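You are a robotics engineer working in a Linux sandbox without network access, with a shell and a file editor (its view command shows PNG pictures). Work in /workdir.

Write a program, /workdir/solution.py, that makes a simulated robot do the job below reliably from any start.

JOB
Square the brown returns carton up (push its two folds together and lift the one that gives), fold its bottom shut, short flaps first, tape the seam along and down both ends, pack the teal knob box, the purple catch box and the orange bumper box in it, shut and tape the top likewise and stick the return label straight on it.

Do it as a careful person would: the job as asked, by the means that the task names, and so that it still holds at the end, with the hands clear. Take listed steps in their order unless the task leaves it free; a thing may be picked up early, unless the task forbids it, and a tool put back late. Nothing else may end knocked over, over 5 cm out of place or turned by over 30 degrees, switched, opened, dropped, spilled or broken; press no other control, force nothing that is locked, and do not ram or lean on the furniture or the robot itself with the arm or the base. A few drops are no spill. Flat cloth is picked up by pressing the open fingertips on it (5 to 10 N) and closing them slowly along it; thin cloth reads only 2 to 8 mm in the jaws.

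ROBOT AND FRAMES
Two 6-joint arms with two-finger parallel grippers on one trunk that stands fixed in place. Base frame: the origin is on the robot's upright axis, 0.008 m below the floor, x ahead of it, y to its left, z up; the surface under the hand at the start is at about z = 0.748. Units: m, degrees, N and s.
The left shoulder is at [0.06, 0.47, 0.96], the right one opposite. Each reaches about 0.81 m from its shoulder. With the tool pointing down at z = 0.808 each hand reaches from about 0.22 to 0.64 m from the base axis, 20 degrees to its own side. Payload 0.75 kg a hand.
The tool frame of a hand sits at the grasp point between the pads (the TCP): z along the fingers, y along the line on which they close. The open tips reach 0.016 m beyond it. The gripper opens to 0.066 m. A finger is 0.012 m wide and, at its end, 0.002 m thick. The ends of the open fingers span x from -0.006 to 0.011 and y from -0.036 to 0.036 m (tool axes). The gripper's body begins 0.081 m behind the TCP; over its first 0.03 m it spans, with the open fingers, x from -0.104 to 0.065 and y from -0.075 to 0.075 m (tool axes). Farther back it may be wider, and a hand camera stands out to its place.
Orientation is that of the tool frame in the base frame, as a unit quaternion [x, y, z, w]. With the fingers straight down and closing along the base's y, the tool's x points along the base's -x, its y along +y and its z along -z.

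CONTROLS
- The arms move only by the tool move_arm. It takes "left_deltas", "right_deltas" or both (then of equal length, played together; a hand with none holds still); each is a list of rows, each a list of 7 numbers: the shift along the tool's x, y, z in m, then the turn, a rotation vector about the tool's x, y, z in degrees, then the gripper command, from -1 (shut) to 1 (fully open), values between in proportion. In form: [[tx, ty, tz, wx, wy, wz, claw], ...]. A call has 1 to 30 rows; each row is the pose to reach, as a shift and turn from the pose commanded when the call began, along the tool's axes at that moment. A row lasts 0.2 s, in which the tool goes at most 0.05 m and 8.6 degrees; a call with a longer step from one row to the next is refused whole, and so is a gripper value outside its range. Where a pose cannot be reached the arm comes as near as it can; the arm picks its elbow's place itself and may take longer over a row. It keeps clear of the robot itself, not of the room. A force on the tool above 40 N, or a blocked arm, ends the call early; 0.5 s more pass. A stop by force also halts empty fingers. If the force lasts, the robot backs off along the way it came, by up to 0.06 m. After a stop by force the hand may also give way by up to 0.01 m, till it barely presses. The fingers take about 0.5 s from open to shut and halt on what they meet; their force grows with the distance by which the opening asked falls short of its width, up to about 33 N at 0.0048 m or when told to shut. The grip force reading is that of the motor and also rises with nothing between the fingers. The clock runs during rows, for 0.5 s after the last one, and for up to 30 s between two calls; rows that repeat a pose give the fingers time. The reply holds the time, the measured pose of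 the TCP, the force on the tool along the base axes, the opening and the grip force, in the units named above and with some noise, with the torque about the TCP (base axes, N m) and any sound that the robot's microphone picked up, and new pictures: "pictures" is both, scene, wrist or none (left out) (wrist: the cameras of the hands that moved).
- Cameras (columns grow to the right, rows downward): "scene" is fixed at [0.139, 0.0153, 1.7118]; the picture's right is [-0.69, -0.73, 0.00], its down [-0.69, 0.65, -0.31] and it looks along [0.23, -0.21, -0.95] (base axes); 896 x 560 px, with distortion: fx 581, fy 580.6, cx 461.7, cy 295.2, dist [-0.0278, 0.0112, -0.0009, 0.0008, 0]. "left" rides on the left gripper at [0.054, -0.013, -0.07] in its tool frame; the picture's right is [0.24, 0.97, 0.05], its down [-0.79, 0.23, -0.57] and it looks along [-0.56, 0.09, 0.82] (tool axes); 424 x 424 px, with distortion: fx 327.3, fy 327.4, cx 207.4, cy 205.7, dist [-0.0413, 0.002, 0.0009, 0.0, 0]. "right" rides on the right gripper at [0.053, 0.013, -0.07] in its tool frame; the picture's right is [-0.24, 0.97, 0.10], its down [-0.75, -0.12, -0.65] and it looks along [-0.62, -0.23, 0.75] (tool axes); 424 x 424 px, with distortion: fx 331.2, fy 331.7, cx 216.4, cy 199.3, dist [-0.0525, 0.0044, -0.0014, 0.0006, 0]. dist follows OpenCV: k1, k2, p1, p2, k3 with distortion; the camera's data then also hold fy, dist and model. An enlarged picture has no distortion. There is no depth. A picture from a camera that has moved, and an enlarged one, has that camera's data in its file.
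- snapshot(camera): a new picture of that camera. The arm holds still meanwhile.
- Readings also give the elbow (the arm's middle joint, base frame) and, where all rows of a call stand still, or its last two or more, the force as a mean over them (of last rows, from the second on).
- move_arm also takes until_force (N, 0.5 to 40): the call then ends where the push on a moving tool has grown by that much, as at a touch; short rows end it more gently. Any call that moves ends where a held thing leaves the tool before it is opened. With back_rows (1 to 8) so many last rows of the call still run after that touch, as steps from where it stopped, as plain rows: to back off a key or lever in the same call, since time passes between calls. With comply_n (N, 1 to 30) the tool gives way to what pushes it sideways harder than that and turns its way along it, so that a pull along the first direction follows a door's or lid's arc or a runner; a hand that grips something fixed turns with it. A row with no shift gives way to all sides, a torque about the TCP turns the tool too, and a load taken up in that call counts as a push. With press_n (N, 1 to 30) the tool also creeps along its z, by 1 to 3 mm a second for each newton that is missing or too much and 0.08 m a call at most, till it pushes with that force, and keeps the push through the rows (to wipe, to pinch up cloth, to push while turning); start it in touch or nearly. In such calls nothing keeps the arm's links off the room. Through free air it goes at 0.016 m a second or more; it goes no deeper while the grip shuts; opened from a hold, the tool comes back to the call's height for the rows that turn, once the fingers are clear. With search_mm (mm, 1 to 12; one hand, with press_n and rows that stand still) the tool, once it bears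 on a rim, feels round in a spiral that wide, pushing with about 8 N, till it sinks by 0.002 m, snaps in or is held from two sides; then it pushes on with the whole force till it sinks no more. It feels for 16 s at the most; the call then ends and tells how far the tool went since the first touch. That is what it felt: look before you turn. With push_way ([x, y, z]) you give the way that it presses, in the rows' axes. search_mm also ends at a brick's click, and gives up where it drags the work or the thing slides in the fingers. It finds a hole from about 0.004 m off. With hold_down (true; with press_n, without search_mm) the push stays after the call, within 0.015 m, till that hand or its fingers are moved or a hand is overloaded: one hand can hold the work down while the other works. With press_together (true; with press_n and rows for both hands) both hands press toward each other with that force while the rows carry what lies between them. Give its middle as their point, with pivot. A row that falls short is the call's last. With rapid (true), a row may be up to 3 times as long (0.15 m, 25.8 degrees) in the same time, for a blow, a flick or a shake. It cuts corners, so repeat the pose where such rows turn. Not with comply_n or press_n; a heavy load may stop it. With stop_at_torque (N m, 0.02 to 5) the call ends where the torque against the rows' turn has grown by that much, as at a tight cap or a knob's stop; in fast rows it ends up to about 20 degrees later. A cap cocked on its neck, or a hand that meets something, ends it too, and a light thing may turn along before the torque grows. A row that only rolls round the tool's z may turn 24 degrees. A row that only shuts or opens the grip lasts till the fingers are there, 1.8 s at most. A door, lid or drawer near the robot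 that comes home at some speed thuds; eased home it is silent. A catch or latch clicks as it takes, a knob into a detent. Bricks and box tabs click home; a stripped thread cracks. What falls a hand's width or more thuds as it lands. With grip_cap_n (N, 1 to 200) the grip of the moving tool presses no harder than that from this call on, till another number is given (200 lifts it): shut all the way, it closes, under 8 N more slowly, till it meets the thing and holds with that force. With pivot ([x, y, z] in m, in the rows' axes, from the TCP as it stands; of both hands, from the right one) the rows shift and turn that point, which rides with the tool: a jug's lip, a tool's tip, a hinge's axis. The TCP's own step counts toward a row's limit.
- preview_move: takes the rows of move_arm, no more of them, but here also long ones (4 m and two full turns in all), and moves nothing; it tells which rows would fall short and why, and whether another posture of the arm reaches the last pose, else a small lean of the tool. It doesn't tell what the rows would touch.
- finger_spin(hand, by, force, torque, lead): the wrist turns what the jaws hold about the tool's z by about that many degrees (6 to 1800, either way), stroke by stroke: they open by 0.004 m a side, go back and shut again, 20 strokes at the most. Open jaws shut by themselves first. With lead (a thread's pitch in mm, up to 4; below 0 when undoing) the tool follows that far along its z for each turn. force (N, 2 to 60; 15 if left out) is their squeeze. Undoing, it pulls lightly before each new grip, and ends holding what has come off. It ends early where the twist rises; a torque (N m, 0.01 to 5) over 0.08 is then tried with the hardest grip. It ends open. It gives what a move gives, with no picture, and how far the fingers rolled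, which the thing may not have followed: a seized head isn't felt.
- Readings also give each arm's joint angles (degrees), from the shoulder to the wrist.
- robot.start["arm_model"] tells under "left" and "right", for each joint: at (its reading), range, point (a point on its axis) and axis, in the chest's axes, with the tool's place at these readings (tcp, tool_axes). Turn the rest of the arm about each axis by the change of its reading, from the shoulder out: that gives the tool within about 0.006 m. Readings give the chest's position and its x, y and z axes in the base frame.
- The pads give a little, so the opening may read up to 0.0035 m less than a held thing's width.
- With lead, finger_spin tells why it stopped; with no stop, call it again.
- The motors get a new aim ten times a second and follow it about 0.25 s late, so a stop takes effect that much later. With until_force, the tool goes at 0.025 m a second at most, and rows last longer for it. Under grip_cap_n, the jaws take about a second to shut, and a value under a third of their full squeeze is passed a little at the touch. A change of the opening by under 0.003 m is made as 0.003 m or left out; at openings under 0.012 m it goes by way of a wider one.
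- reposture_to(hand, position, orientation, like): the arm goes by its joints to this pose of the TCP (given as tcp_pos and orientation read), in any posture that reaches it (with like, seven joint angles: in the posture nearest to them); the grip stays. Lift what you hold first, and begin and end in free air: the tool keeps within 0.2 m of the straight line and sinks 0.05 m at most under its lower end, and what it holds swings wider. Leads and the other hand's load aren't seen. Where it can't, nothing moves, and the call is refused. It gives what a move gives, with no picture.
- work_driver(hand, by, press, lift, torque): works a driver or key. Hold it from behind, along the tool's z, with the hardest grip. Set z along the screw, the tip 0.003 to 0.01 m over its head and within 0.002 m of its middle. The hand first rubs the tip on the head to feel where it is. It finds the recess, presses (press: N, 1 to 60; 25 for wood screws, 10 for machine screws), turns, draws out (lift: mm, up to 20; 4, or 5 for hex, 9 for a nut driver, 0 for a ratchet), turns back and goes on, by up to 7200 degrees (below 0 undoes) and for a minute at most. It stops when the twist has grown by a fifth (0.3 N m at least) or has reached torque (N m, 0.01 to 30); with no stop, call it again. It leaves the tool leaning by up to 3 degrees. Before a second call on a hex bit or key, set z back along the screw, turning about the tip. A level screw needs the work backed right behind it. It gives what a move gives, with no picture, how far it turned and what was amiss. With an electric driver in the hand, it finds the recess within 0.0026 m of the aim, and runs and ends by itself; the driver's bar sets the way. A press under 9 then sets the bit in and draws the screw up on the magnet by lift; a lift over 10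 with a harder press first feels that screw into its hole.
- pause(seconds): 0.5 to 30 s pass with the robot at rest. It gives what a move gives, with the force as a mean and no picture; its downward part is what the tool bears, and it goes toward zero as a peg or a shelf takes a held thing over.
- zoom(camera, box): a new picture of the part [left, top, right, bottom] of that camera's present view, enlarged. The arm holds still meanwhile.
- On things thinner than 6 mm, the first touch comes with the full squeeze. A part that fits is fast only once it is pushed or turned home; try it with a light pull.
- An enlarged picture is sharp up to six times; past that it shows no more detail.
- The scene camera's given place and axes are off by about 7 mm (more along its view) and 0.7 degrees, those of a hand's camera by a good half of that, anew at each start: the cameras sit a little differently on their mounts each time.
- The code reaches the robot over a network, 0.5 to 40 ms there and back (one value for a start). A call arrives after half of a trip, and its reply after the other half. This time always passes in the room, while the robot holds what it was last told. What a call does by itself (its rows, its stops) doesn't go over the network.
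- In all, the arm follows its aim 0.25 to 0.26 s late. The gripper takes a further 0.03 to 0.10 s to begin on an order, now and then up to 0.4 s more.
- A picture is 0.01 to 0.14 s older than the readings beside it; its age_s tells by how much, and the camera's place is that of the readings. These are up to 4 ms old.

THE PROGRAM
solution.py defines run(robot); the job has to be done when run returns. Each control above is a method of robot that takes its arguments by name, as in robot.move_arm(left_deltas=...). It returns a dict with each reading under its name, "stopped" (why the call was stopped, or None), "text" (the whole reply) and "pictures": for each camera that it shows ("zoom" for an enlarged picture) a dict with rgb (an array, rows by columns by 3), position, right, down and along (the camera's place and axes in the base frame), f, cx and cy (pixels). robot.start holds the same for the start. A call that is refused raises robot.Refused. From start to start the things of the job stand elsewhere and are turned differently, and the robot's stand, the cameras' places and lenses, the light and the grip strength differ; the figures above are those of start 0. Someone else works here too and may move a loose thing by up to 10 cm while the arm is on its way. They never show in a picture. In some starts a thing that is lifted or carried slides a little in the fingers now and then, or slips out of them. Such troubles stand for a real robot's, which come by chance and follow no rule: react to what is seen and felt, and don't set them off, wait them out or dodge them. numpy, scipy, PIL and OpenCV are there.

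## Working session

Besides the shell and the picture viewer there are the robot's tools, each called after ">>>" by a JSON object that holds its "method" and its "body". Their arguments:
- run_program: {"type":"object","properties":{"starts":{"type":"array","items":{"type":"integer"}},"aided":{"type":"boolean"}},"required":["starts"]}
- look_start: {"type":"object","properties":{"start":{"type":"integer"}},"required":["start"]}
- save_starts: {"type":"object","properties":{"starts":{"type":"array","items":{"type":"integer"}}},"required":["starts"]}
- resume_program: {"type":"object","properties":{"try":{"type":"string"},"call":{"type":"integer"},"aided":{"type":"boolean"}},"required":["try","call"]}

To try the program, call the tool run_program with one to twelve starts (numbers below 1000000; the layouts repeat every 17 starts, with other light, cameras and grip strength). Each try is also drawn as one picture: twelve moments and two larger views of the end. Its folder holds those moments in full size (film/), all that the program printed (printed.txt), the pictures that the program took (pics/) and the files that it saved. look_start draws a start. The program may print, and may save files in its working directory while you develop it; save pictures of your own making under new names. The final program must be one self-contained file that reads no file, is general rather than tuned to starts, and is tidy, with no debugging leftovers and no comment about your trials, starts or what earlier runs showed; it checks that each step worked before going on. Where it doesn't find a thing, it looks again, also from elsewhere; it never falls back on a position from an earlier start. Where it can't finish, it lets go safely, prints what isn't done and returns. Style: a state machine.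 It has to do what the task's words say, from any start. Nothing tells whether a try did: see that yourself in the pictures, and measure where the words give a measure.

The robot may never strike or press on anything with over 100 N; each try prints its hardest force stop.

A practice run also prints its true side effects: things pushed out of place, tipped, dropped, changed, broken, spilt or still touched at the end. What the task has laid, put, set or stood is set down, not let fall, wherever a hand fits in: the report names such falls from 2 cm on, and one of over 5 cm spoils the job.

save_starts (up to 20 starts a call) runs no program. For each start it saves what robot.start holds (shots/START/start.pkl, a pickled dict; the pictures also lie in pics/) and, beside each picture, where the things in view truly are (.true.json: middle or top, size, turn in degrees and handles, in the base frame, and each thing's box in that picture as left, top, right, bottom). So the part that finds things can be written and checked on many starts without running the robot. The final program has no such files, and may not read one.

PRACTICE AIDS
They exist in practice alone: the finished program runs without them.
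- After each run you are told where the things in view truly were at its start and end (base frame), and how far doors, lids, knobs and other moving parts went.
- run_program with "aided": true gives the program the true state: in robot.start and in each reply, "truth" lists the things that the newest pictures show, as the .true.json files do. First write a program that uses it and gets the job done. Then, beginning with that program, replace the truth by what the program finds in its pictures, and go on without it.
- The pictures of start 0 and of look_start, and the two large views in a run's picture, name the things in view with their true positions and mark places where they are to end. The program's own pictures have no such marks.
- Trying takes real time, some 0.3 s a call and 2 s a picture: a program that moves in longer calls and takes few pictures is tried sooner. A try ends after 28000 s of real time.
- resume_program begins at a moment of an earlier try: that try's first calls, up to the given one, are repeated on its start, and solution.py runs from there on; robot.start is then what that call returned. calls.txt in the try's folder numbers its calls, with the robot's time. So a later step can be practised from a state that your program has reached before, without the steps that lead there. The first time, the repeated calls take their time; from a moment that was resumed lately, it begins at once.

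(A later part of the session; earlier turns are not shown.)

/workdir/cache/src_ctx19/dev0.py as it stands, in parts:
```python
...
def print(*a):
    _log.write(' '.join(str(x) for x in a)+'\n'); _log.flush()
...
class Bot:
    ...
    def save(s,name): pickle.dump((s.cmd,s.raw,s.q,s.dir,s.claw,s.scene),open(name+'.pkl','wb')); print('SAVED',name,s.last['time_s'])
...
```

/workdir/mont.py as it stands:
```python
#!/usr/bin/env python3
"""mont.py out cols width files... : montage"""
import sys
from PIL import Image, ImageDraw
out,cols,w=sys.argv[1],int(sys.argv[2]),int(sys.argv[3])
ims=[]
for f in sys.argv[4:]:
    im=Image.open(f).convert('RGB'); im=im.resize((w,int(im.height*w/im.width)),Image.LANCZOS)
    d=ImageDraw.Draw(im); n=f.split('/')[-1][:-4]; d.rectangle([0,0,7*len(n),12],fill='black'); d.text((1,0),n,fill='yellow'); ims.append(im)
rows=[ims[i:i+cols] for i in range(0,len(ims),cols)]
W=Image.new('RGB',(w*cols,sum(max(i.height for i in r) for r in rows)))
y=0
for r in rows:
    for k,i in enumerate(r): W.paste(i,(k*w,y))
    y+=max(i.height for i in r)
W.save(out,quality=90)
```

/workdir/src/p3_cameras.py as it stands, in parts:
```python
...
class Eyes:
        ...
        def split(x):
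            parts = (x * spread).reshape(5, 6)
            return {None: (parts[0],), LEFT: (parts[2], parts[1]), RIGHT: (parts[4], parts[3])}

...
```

```bash
cd /workdir; cmp solution.py cache/final_121.py && echo same; cat exp/t_ends.py; RUNS='121*' python3 exp/t_ends.py; ls -l v/ends*.jpg; grep -l "Not done" runs/121_*/printed.txt
```

```text
same
"""RUNS='098*' python3 exp/t_ends.py : montages v/endsK.jpg of the tape checks (last of bottom, last of top) and the end view"""
import glob, json, os, sys, numpy as np
from PIL import Image, ImageDraw
rows=[]
for run in sorted(glob.glob('runs/'+os.environ.get('RUNS','098*'))):
    out=[]
    for p in sorted(glob.glob(run+'/pics/*_right.json'), key=lambda p:int(p.split('/')[-1].split('_')[0])):
        c=json.load(open(p)); n=int(p.split('/')[-1].split('_')[0])
        lp=run+'/pics/%03d_left.json'%(n-1); zp=run+'/pics/%03d_zoom.json'%(n-2)
        if n>150 and os.path.exists(lp) and os.path.exists(zp):
            az=np.degrees(np.arctan2(c['along'][1],c['along'][0]))
            if az>70 and c['position'][0]>0.42 and c['position'][1]<-0.3: out.append(n)
    groups=[n for n,m in zip(out,out[1:]+[9999]) if m-n>130]
    print(run,out,groups)
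    ims=[]
    for n in groups[-2:]:
        ims+=[Image.open(run+'/pics/%03d_left.png'%(n-1)).rotate(180), Image.open(run+'/pics/%03d_right.png'%n).rotate(180)]
    z=sorted(glob.glob(run+'/pics/*_zoom.png'), key=lambda p:int(p.split('/')[-1].split('_')[0]))[-1]
    im=Image.open(z); w,h=im.size; ims.append(im.crop((w//2-h*3//8,h//8,w//2+h*3//8,h*7//8)))
    R=Image.new('RGB',(5*300,300))
    for k,im in enumerate(ims): R.paste(im.convert('RGB').resize((300,300),Image.LANCZOS),(300*k,0))
    d=ImageDraw.Draw(R); d.rectangle([0,0,110,12],fill='black'); d.text((1,0),run[5:],fill='yellow')
    rows.append(R)
for k in range(0,len(rows),4):
    W=Image.new('RGB',(1500,300*len(rows[k:k+4])))
    for j,R in enumerate(rows[k:k+4]): W.paste(R,(0,300*j))
    W.save('v/ends%d.jpg'%(k//4),quality=88)
runs/121_start1003 [305, 310, 658, 663, 668, 729, 734, 739, 788] [310, 788]
runs/121_start1005 [282, 302, 619] [302, 619]
runs/121_start1006 [288, 292, 625] [292, 625]
runs/121_start1008 [280, 284, 585] [284, 585]
runs/121_start1009 [293, 297, 608] [297, 608]
runs/121_start1012 [276, 280, 594] [280, 594]
runs/121_start1014 [317, 321, 654] [321, 654]
runs/121_start1016 [286, 290, 633] [290, 633]
runs/121_start1017 [276, 281, 613, 618, 623, 675] [281, 675]
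runs/121_start1018 [270, 275, 280, 332, 357, 637] [357, 637]
runs/121_start1019 [310, 314, 329, 631] [329, 631]
runs/121_start916 [274, 296, 578] [296, 578]
-rw-r--r-- 1 agent agent 393365 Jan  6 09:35 v/ends0.jpg
-rw-r--r-- 1 agent agent 407408 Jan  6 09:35 v/ends1.jpg
-rw-r--r-- 1 agent agent 397622 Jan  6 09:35 v/ends2.jpg
```

View /workdir/v/ends0.jpg

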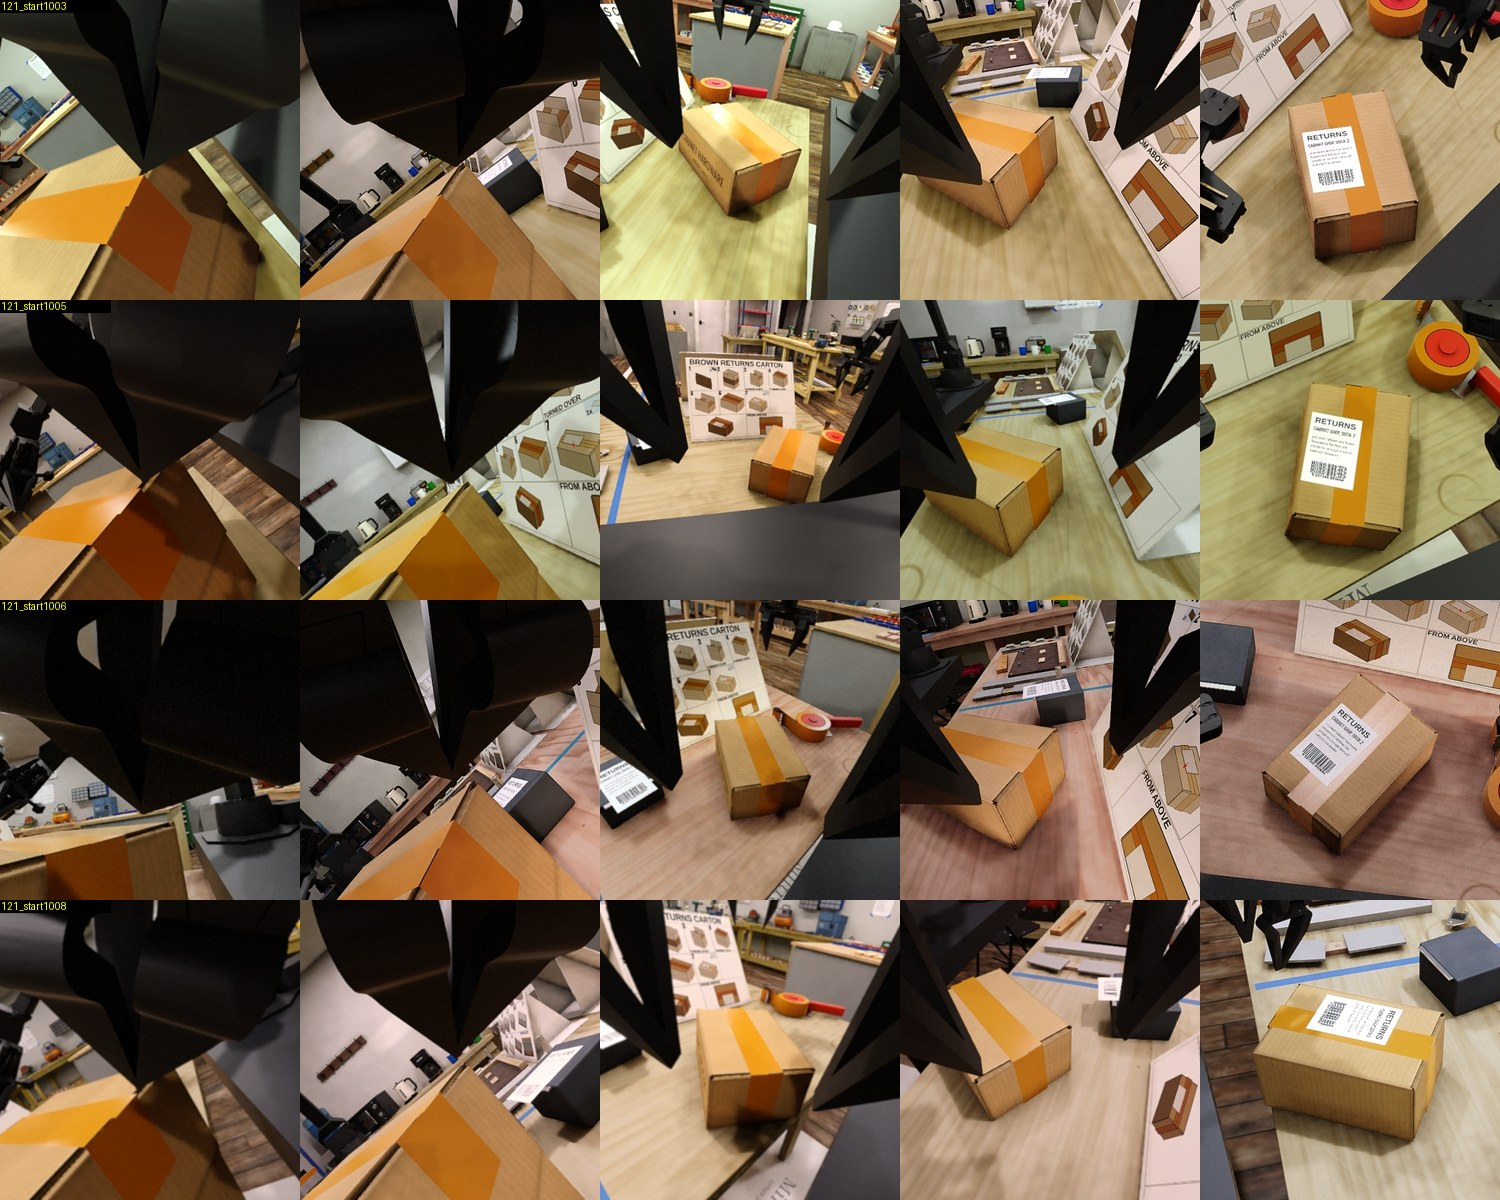

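View /workdir/v/ends1.jpg

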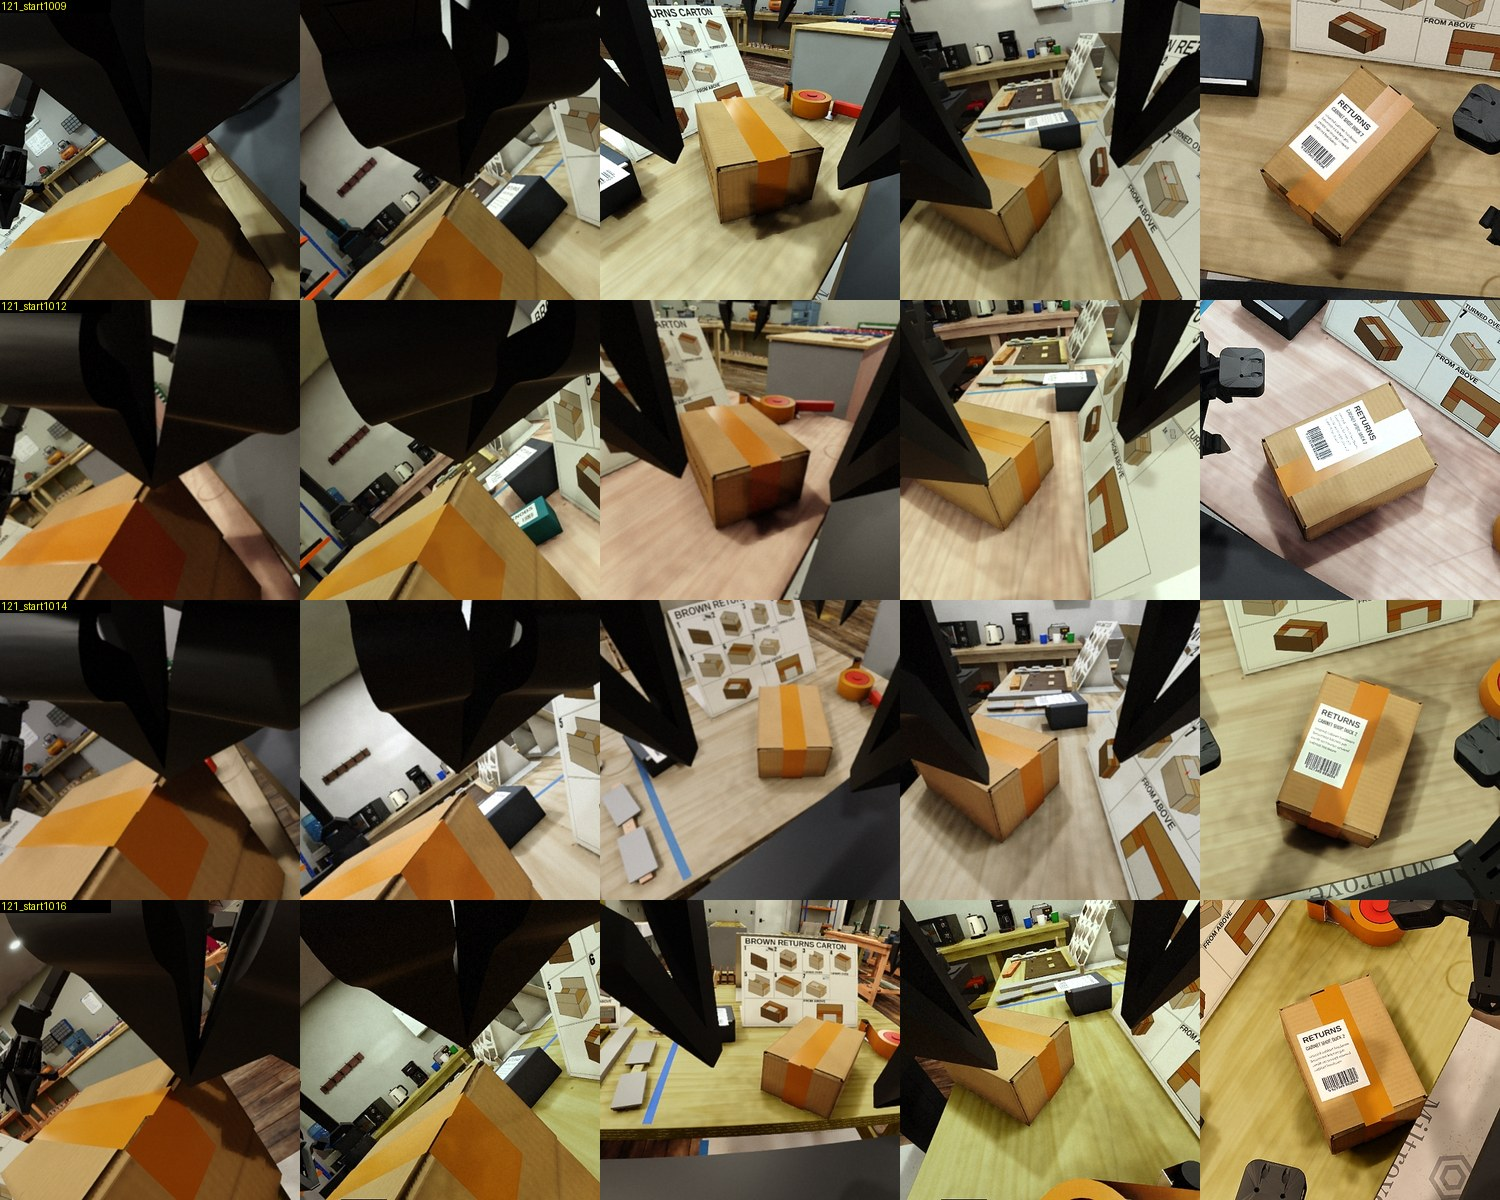

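View /workdir/v/ends2.jpg

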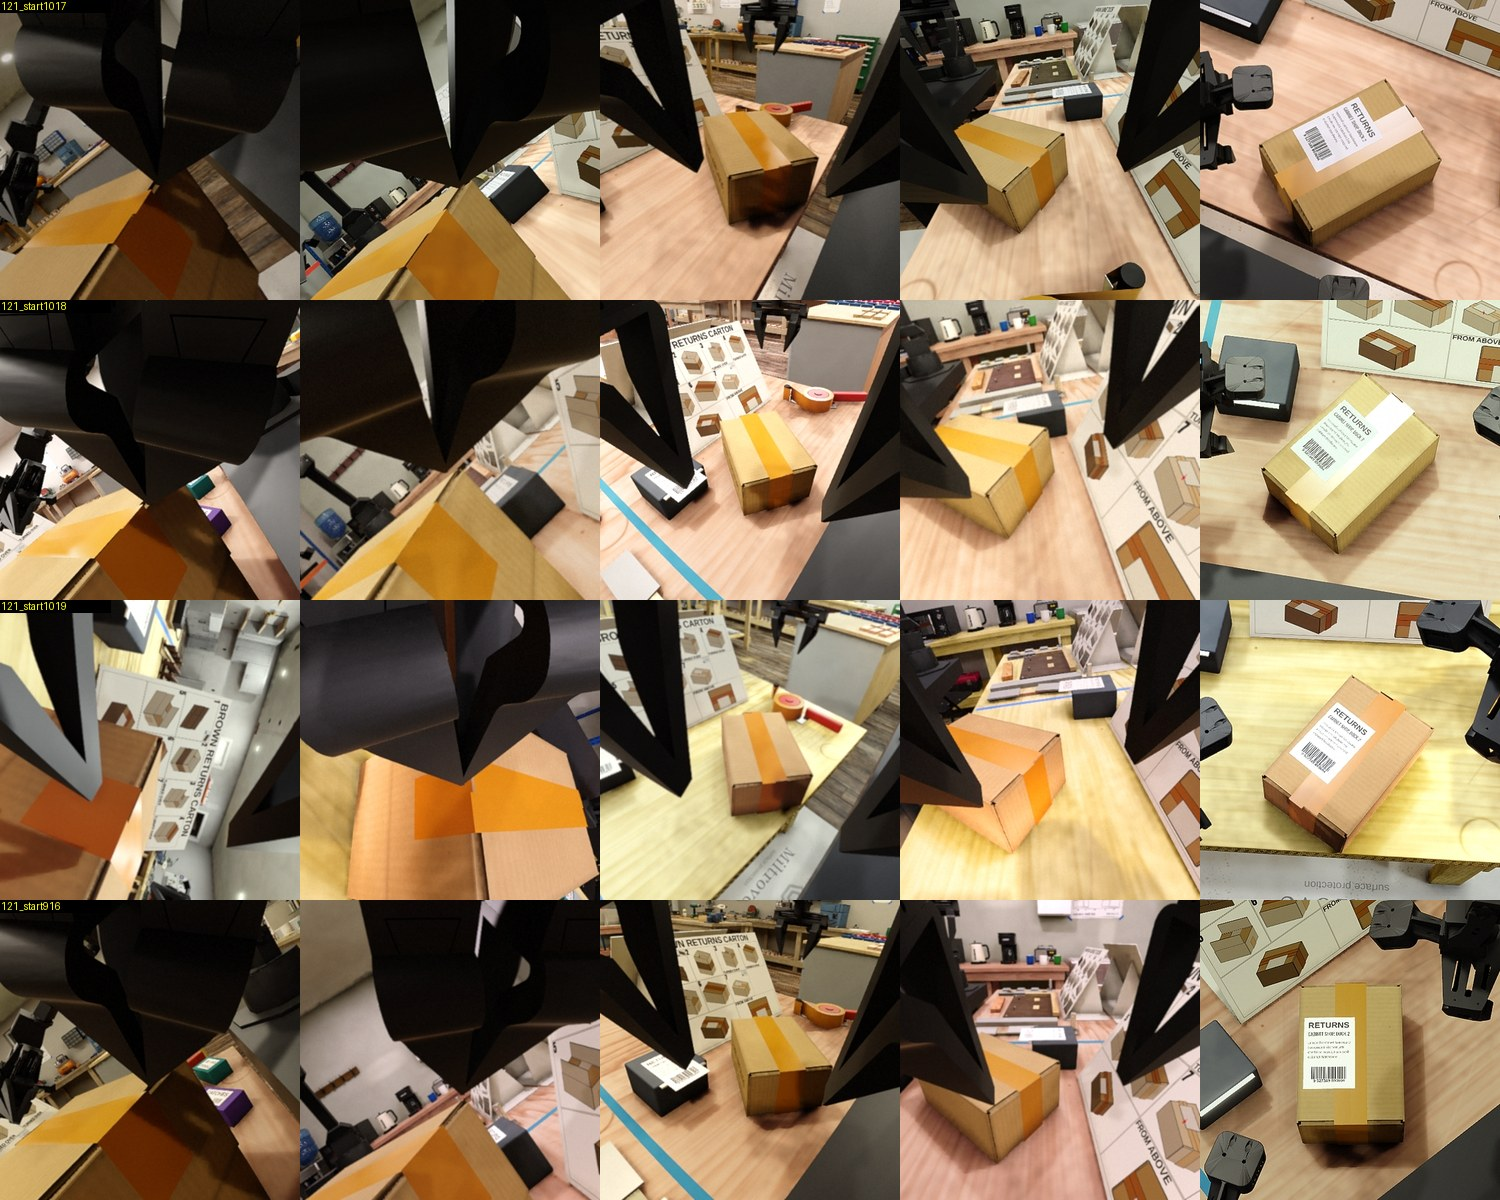

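```bash
cd /workdir; cmp solution.py cache/final_121.py && echo "same as run 121"; grep -n "^import\|^from" solution.py; echo "--- leftovers"; grep -nE "LOG\(|TRACE\(|truth|pickle|\bopen\(|imwrite|imread|TODO|trial|earlier run|start [0-9]" solution.py; echo "--- prints"; grep -n "print(" solution.py; echo "--- stops"; head -n 3 runs/121_start1005/calls.txt | cut -c1-200; grep -iE "stop|block|slip|thud" runs/121_*/calls.txt | cut -c1-200 | head -n 40; echo "--- grip check"; grep -n -B12 "is not in the fingers" solution.py | sed -n 1,60p | cut -c1-150
```

```text
same as run 121
11:import contextlib
12:import copy
13:import enum
14:import functools
15:import itertools
16:import math
17:import re
18:from collections import Counter, namedtuple
20:import cv2
21:import numpy as np
22:from scipy.optimize import least_squares
23:from scipy.sparse import coo_matrix
24:from scipy.sparse.csgraph import connected_components
25:from scipy.spatial.transform import Rotation
--- leftovers
--- prints
1264:    def footprint(self, spare=0.02, above_centre=0.2):
1835:    back = carton.centre - abs(carton.axes[0]) @ carton.footprint(0).half * X
1838:               bench.room([carton.footprint()], FIXTURES) / 0.02)
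1860:        return min(best_pinch(bench.mover, carton, stand, BOXES)[1], bench.room([swung.footprint()], FIXTURES) / 0.02)
1865:    return nearest_stand(bench, goal.params[:3], goal.posture, lambda _: (-50, -80), lambda stand: [stand.footprint()],
1971:    return [carton.part_way(goal, share).footprint() for share in (0.5, 1)]
1976:    return [carton.footprint(), Slab(carton.top(-0.065), carton.axes, vec(END_FACE + 0.11, 0.035, 0.2))]
2237:    later.obstacles = {**mover.obstacles, CARTON: [carton.footprint(0.01, 0.13)]}
2351:        clear_boxes(bench, [stand.footprint(), spot.footprint(HAND_ROOM) if hemmed_in else spot.footprint()], [name])
2387:        return distance_to(bench.things[CARTON].footprint(0), box.pose[0]) < 0
2535:                         lambda carton: [carton.footprint(HAND_ROOM)], functools.partial(work_ease, bench.mover))
2908:        print(f"Setback in {state.name}: {trouble}")
3081:        print("Not done:", ", ".join(WORDING.get(task, task) for task in job.to_do))
--- stops
1 0.8 s reposture_to
2 1.5 s reposture_to
3 7.5 s move_arm
--- grip check
418-
419-    def squeeze(self, hand):
420-        return self.reading[hand + "_grasp_force"]
421-
422-    def empty(self, hands):
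423-        return [hand for hand in hands if self.arms[hand].cargo is EMPTY]
424-
425-    def holding(self, hand):
426-        width = self.arms[hand].cargo.width
427-        return width - min(0.006, 0.7 * width) <= self.opening(hand) < max(width + 0.008, 0.02)
428-
429-    def check_hold(self, hand):
430:        require(self.holding(hand), f"the {self.arms[hand].cargo.name} is not in the fingers")
--
2759-def stick_label(bench):
2760-    """The left hand lays the label on the carton, and lets go while the right fingertips hold its far end down."""
2761-    mover = bench.mover
2762-    mover.travel(left=[label_hold(bench.things[CARTON], LABEL_HOVER)])
2763-    for aside in (-30, 0, -55):
2764-        bench.watch(bench.things[CARTON].top(), [RIGHT], aside)
2765-        carton = bench.look(CARTON, [RIGHT])
2766-        if (hanging := sighted_label(bench, True)) is not None:
2767-            break
2768-        mover.travel(left=[label_hold(carton, LABEL_HOVER)])
2769-    else:
2770-        mover.arms[LEFT].cargo = EMPTY
2771:        raise Setback("the label is not in the fingers")
```

```bash
cd /workdir; cat > exp/t_packed.py <<'E'
import glob, cv2, numpy as np
from PIL import Image, ImageDraw
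runs=sorted(glob.glob('runs/121_*')); W=Image.new('RGB',(4*380,3*380))
for k,run in enumerate(runs):
    Z=sorted(glob.glob(run+'/pics/*_zoom.png'), key=lambda p:int(p.split('/')[-1].split('_')[0])); S=[]
    for z in Z:
        h,s,v=cv2.split(cv2.cvtColor(cv2.imread(z),cv2.COLOR_BGR2HSV))
        S.append((((h>70)&(h<100)&(s>110)&(v>25)).mean(),((h>125)&(h<160)&(s>90)&(v>25)).mean()))
    ok=[i for i,s in enumerate(S) if min(s)>0.0008]; z=Z[ok[-1]]; print(run,z[-12:])
    im=Image.open(z).convert('RGB'); w,h=im.size; im=im.crop((w//2-h*3//8,h//8,w//2+h*3//8,h*7//8)).resize((380,380),Image.LANCZOS)
    im=im.point(lambda x:int(255*(x/255)**0.7)); d=ImageDraw.Draw(im); d.rectangle([0,0,170,12],fill='black'); d.text((1,0),run[5:]+' '+z[-12:],fill='yellow')
    W.paste(im,(380*(k%4),380*(k//4)))
W.save('v/packed.jpg',quality=88)
E
python3 exp/t_packed.py
```

```text
runs/121_start1003 439_zoom.png
runs/121_start1005 447_zoom.png
runs/121_start1006 495_zoom.png
runs/121_start1008 062_zoom.png
runs/121_start1009 443_zoom.png
runs/121_start1012 466_zoom.png
runs/121_start1014 525_zoom.png
runs/121_start1016 472_zoom.png
runs/121_start1017 485_zoom.png
runs/121_start1018 510_zoom.png
runs/121_start1019 479_zoom.png
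runs/121_start916 449_zoom.png
```

View /workdir/v/packed.jpg

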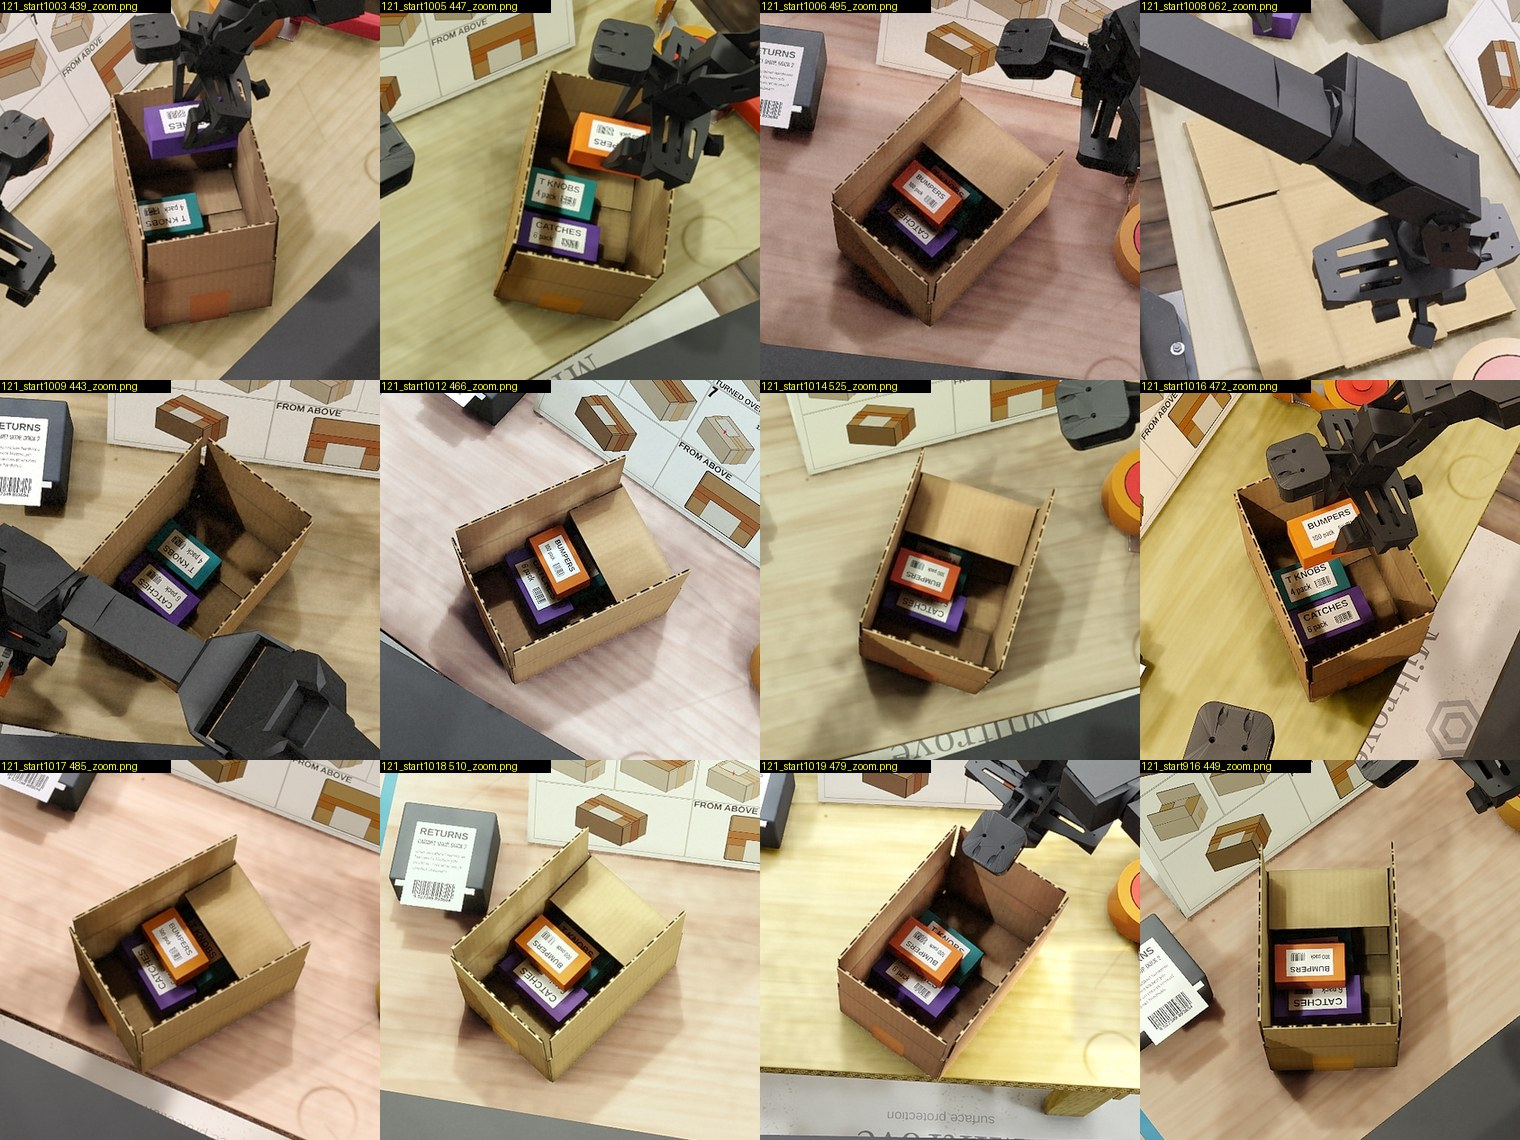

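```bash
cd /workdir; ls runs/121_start1008/film; python3 mont.py v/a.jpg 3 500 $(for r in runs/121_*; do ls $r/film/* | tail -n 1; done)
```

```text
00_0s.png
01_41s.png
02_97s.png
03_146s.png
04_232s.png
05_291s.png
06_408s.png
07_509s.png
08_713s.png
09_981s.png
10_1094s.png
11_1250s.png
```

```bash
cd /workdir; cat > exp/t_packed2.py <<'E'
import glob
from PIL import Image, ImageDraw
num=lambda p:int(p.split('/')[-1].split('_')[0])
rows={1003:(470,570),1005:(448,490),1008:(395,470),1009:(444,500),1016:(473,510)}
W=Image.new('RGB',(6*260,5*260))
for j,(s,(a,b)) in enumerate(rows.items()):
    Z=[z for z in sorted(glob.glob(f'runs/121_start{s}/pics/*_zoom.png'),key=num) if a<=num(z)<=b]
    Z=[Z[round(i*(len(Z)-1)/5)] for i in range(6)]
    for k,z in enumerate(Z):
        im=Image.open(z).convert('RGB'); w,h=im.size; im=im.crop((w//2-h*3//8,h//8,w//2+h*3//8,h*7//8)).resize((260,260),Image.LANCZOS).point(lambda x:int(255*(x/255)**0.7))
        d=ImageDraw.Draw(im); d.rectangle([0,0,70,12],fill='black'); d.text((1,0),f'{s} {num(z)}',fill='yellow'); W.paste(im,(260*k,260*j))
W.save('v/packed.jpg',quality=88)
E
python3 exp/t_packed2.py
```

```text
(no output)
```

View /workdir/v/packed.jpg

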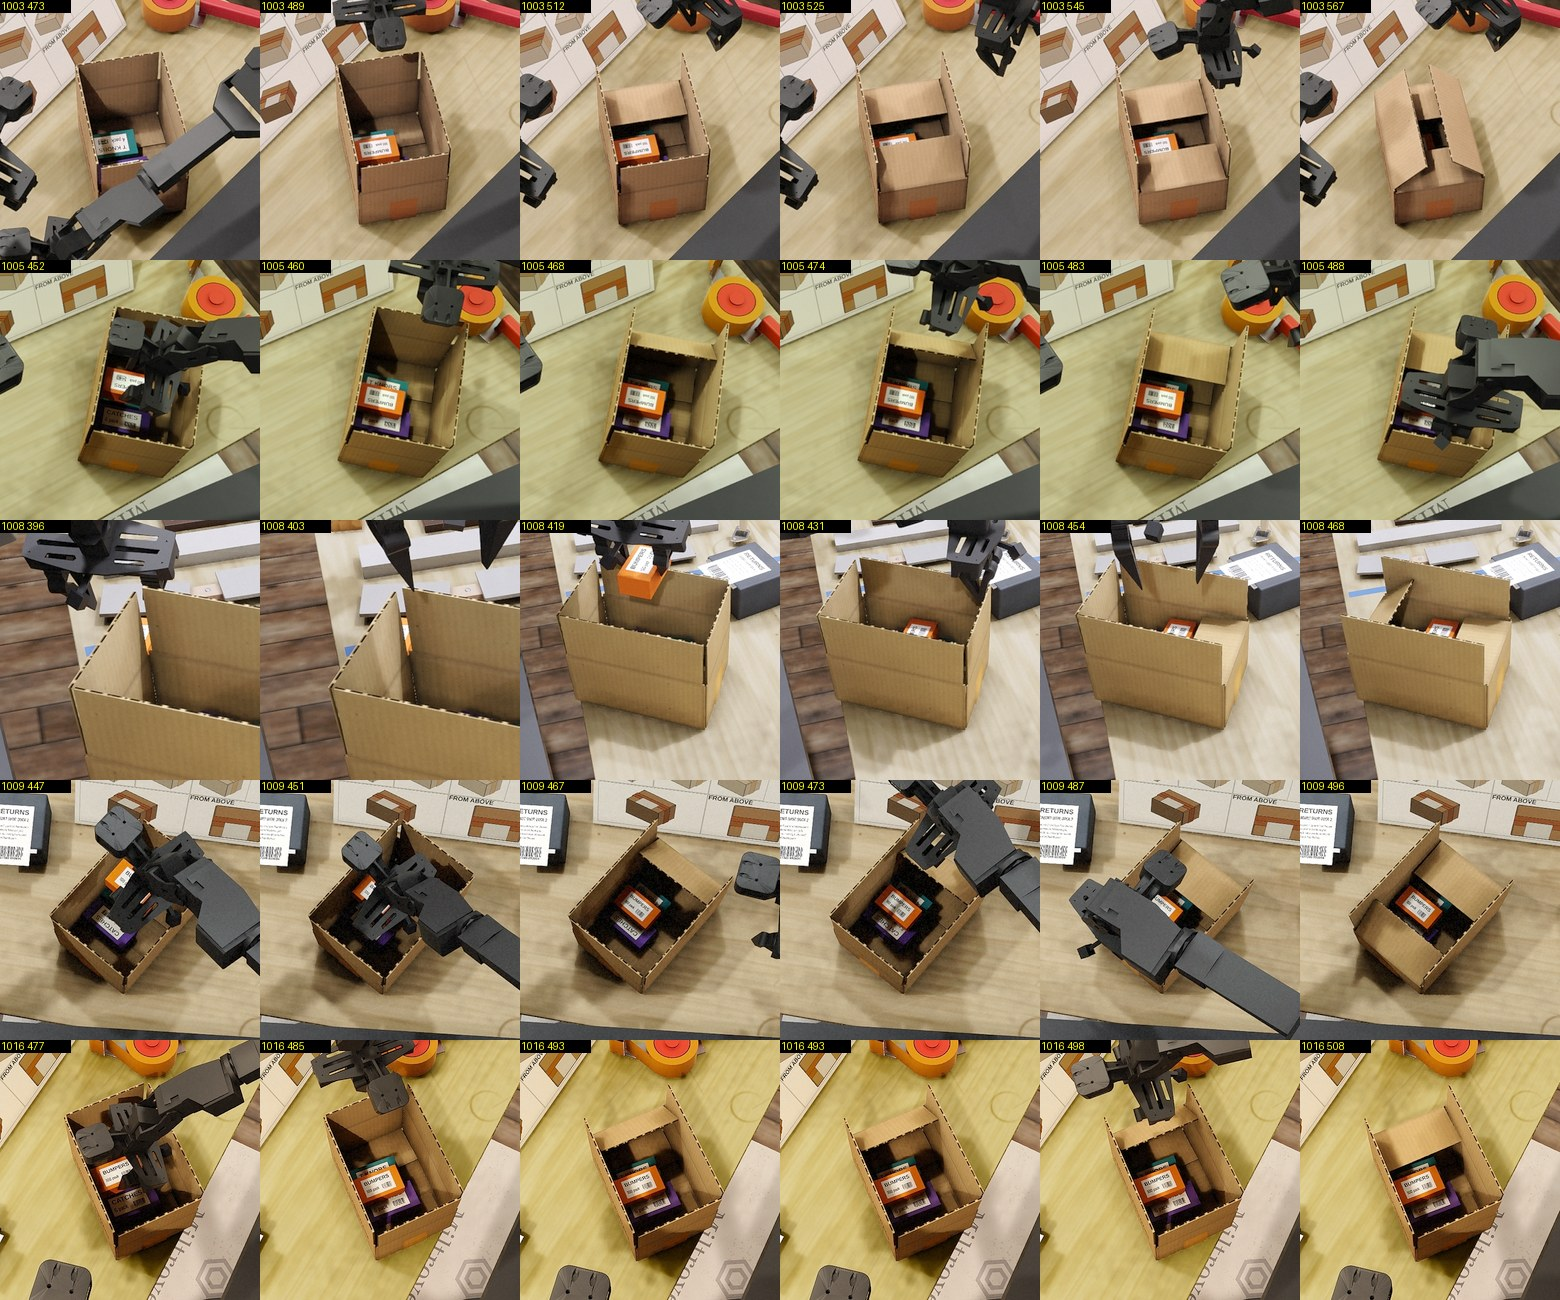

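View /workdir/v/a.jpg

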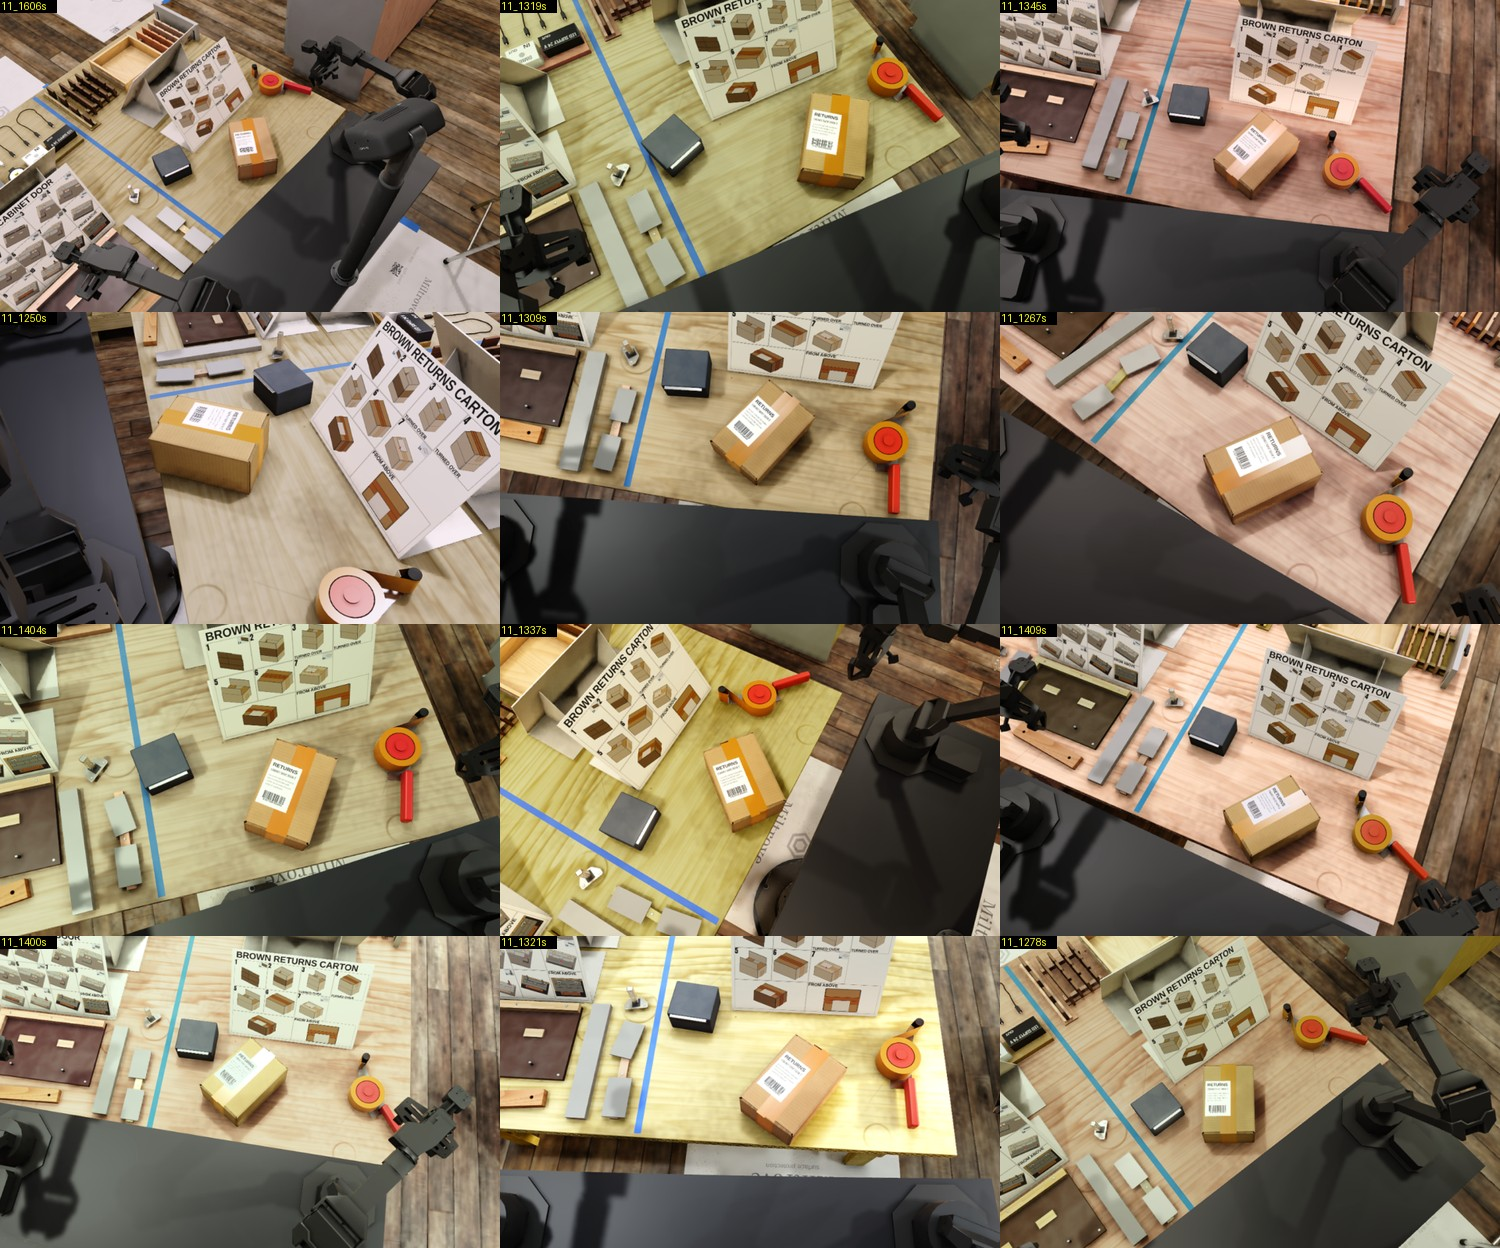

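```bash
cd /workdir; python3 mont.py v/a.jpg 5 300 $(ls runs/121_start1008/pics/4[1-3]?_right.png | tail -n 10); cmp solution.py cache/final_121.py && echo same
```

```text
same
```

View /workdir/v/a.jpg

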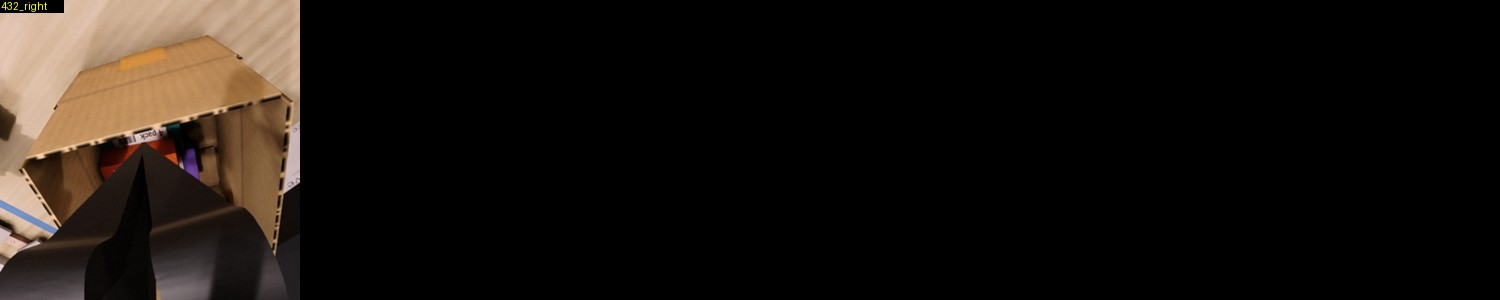

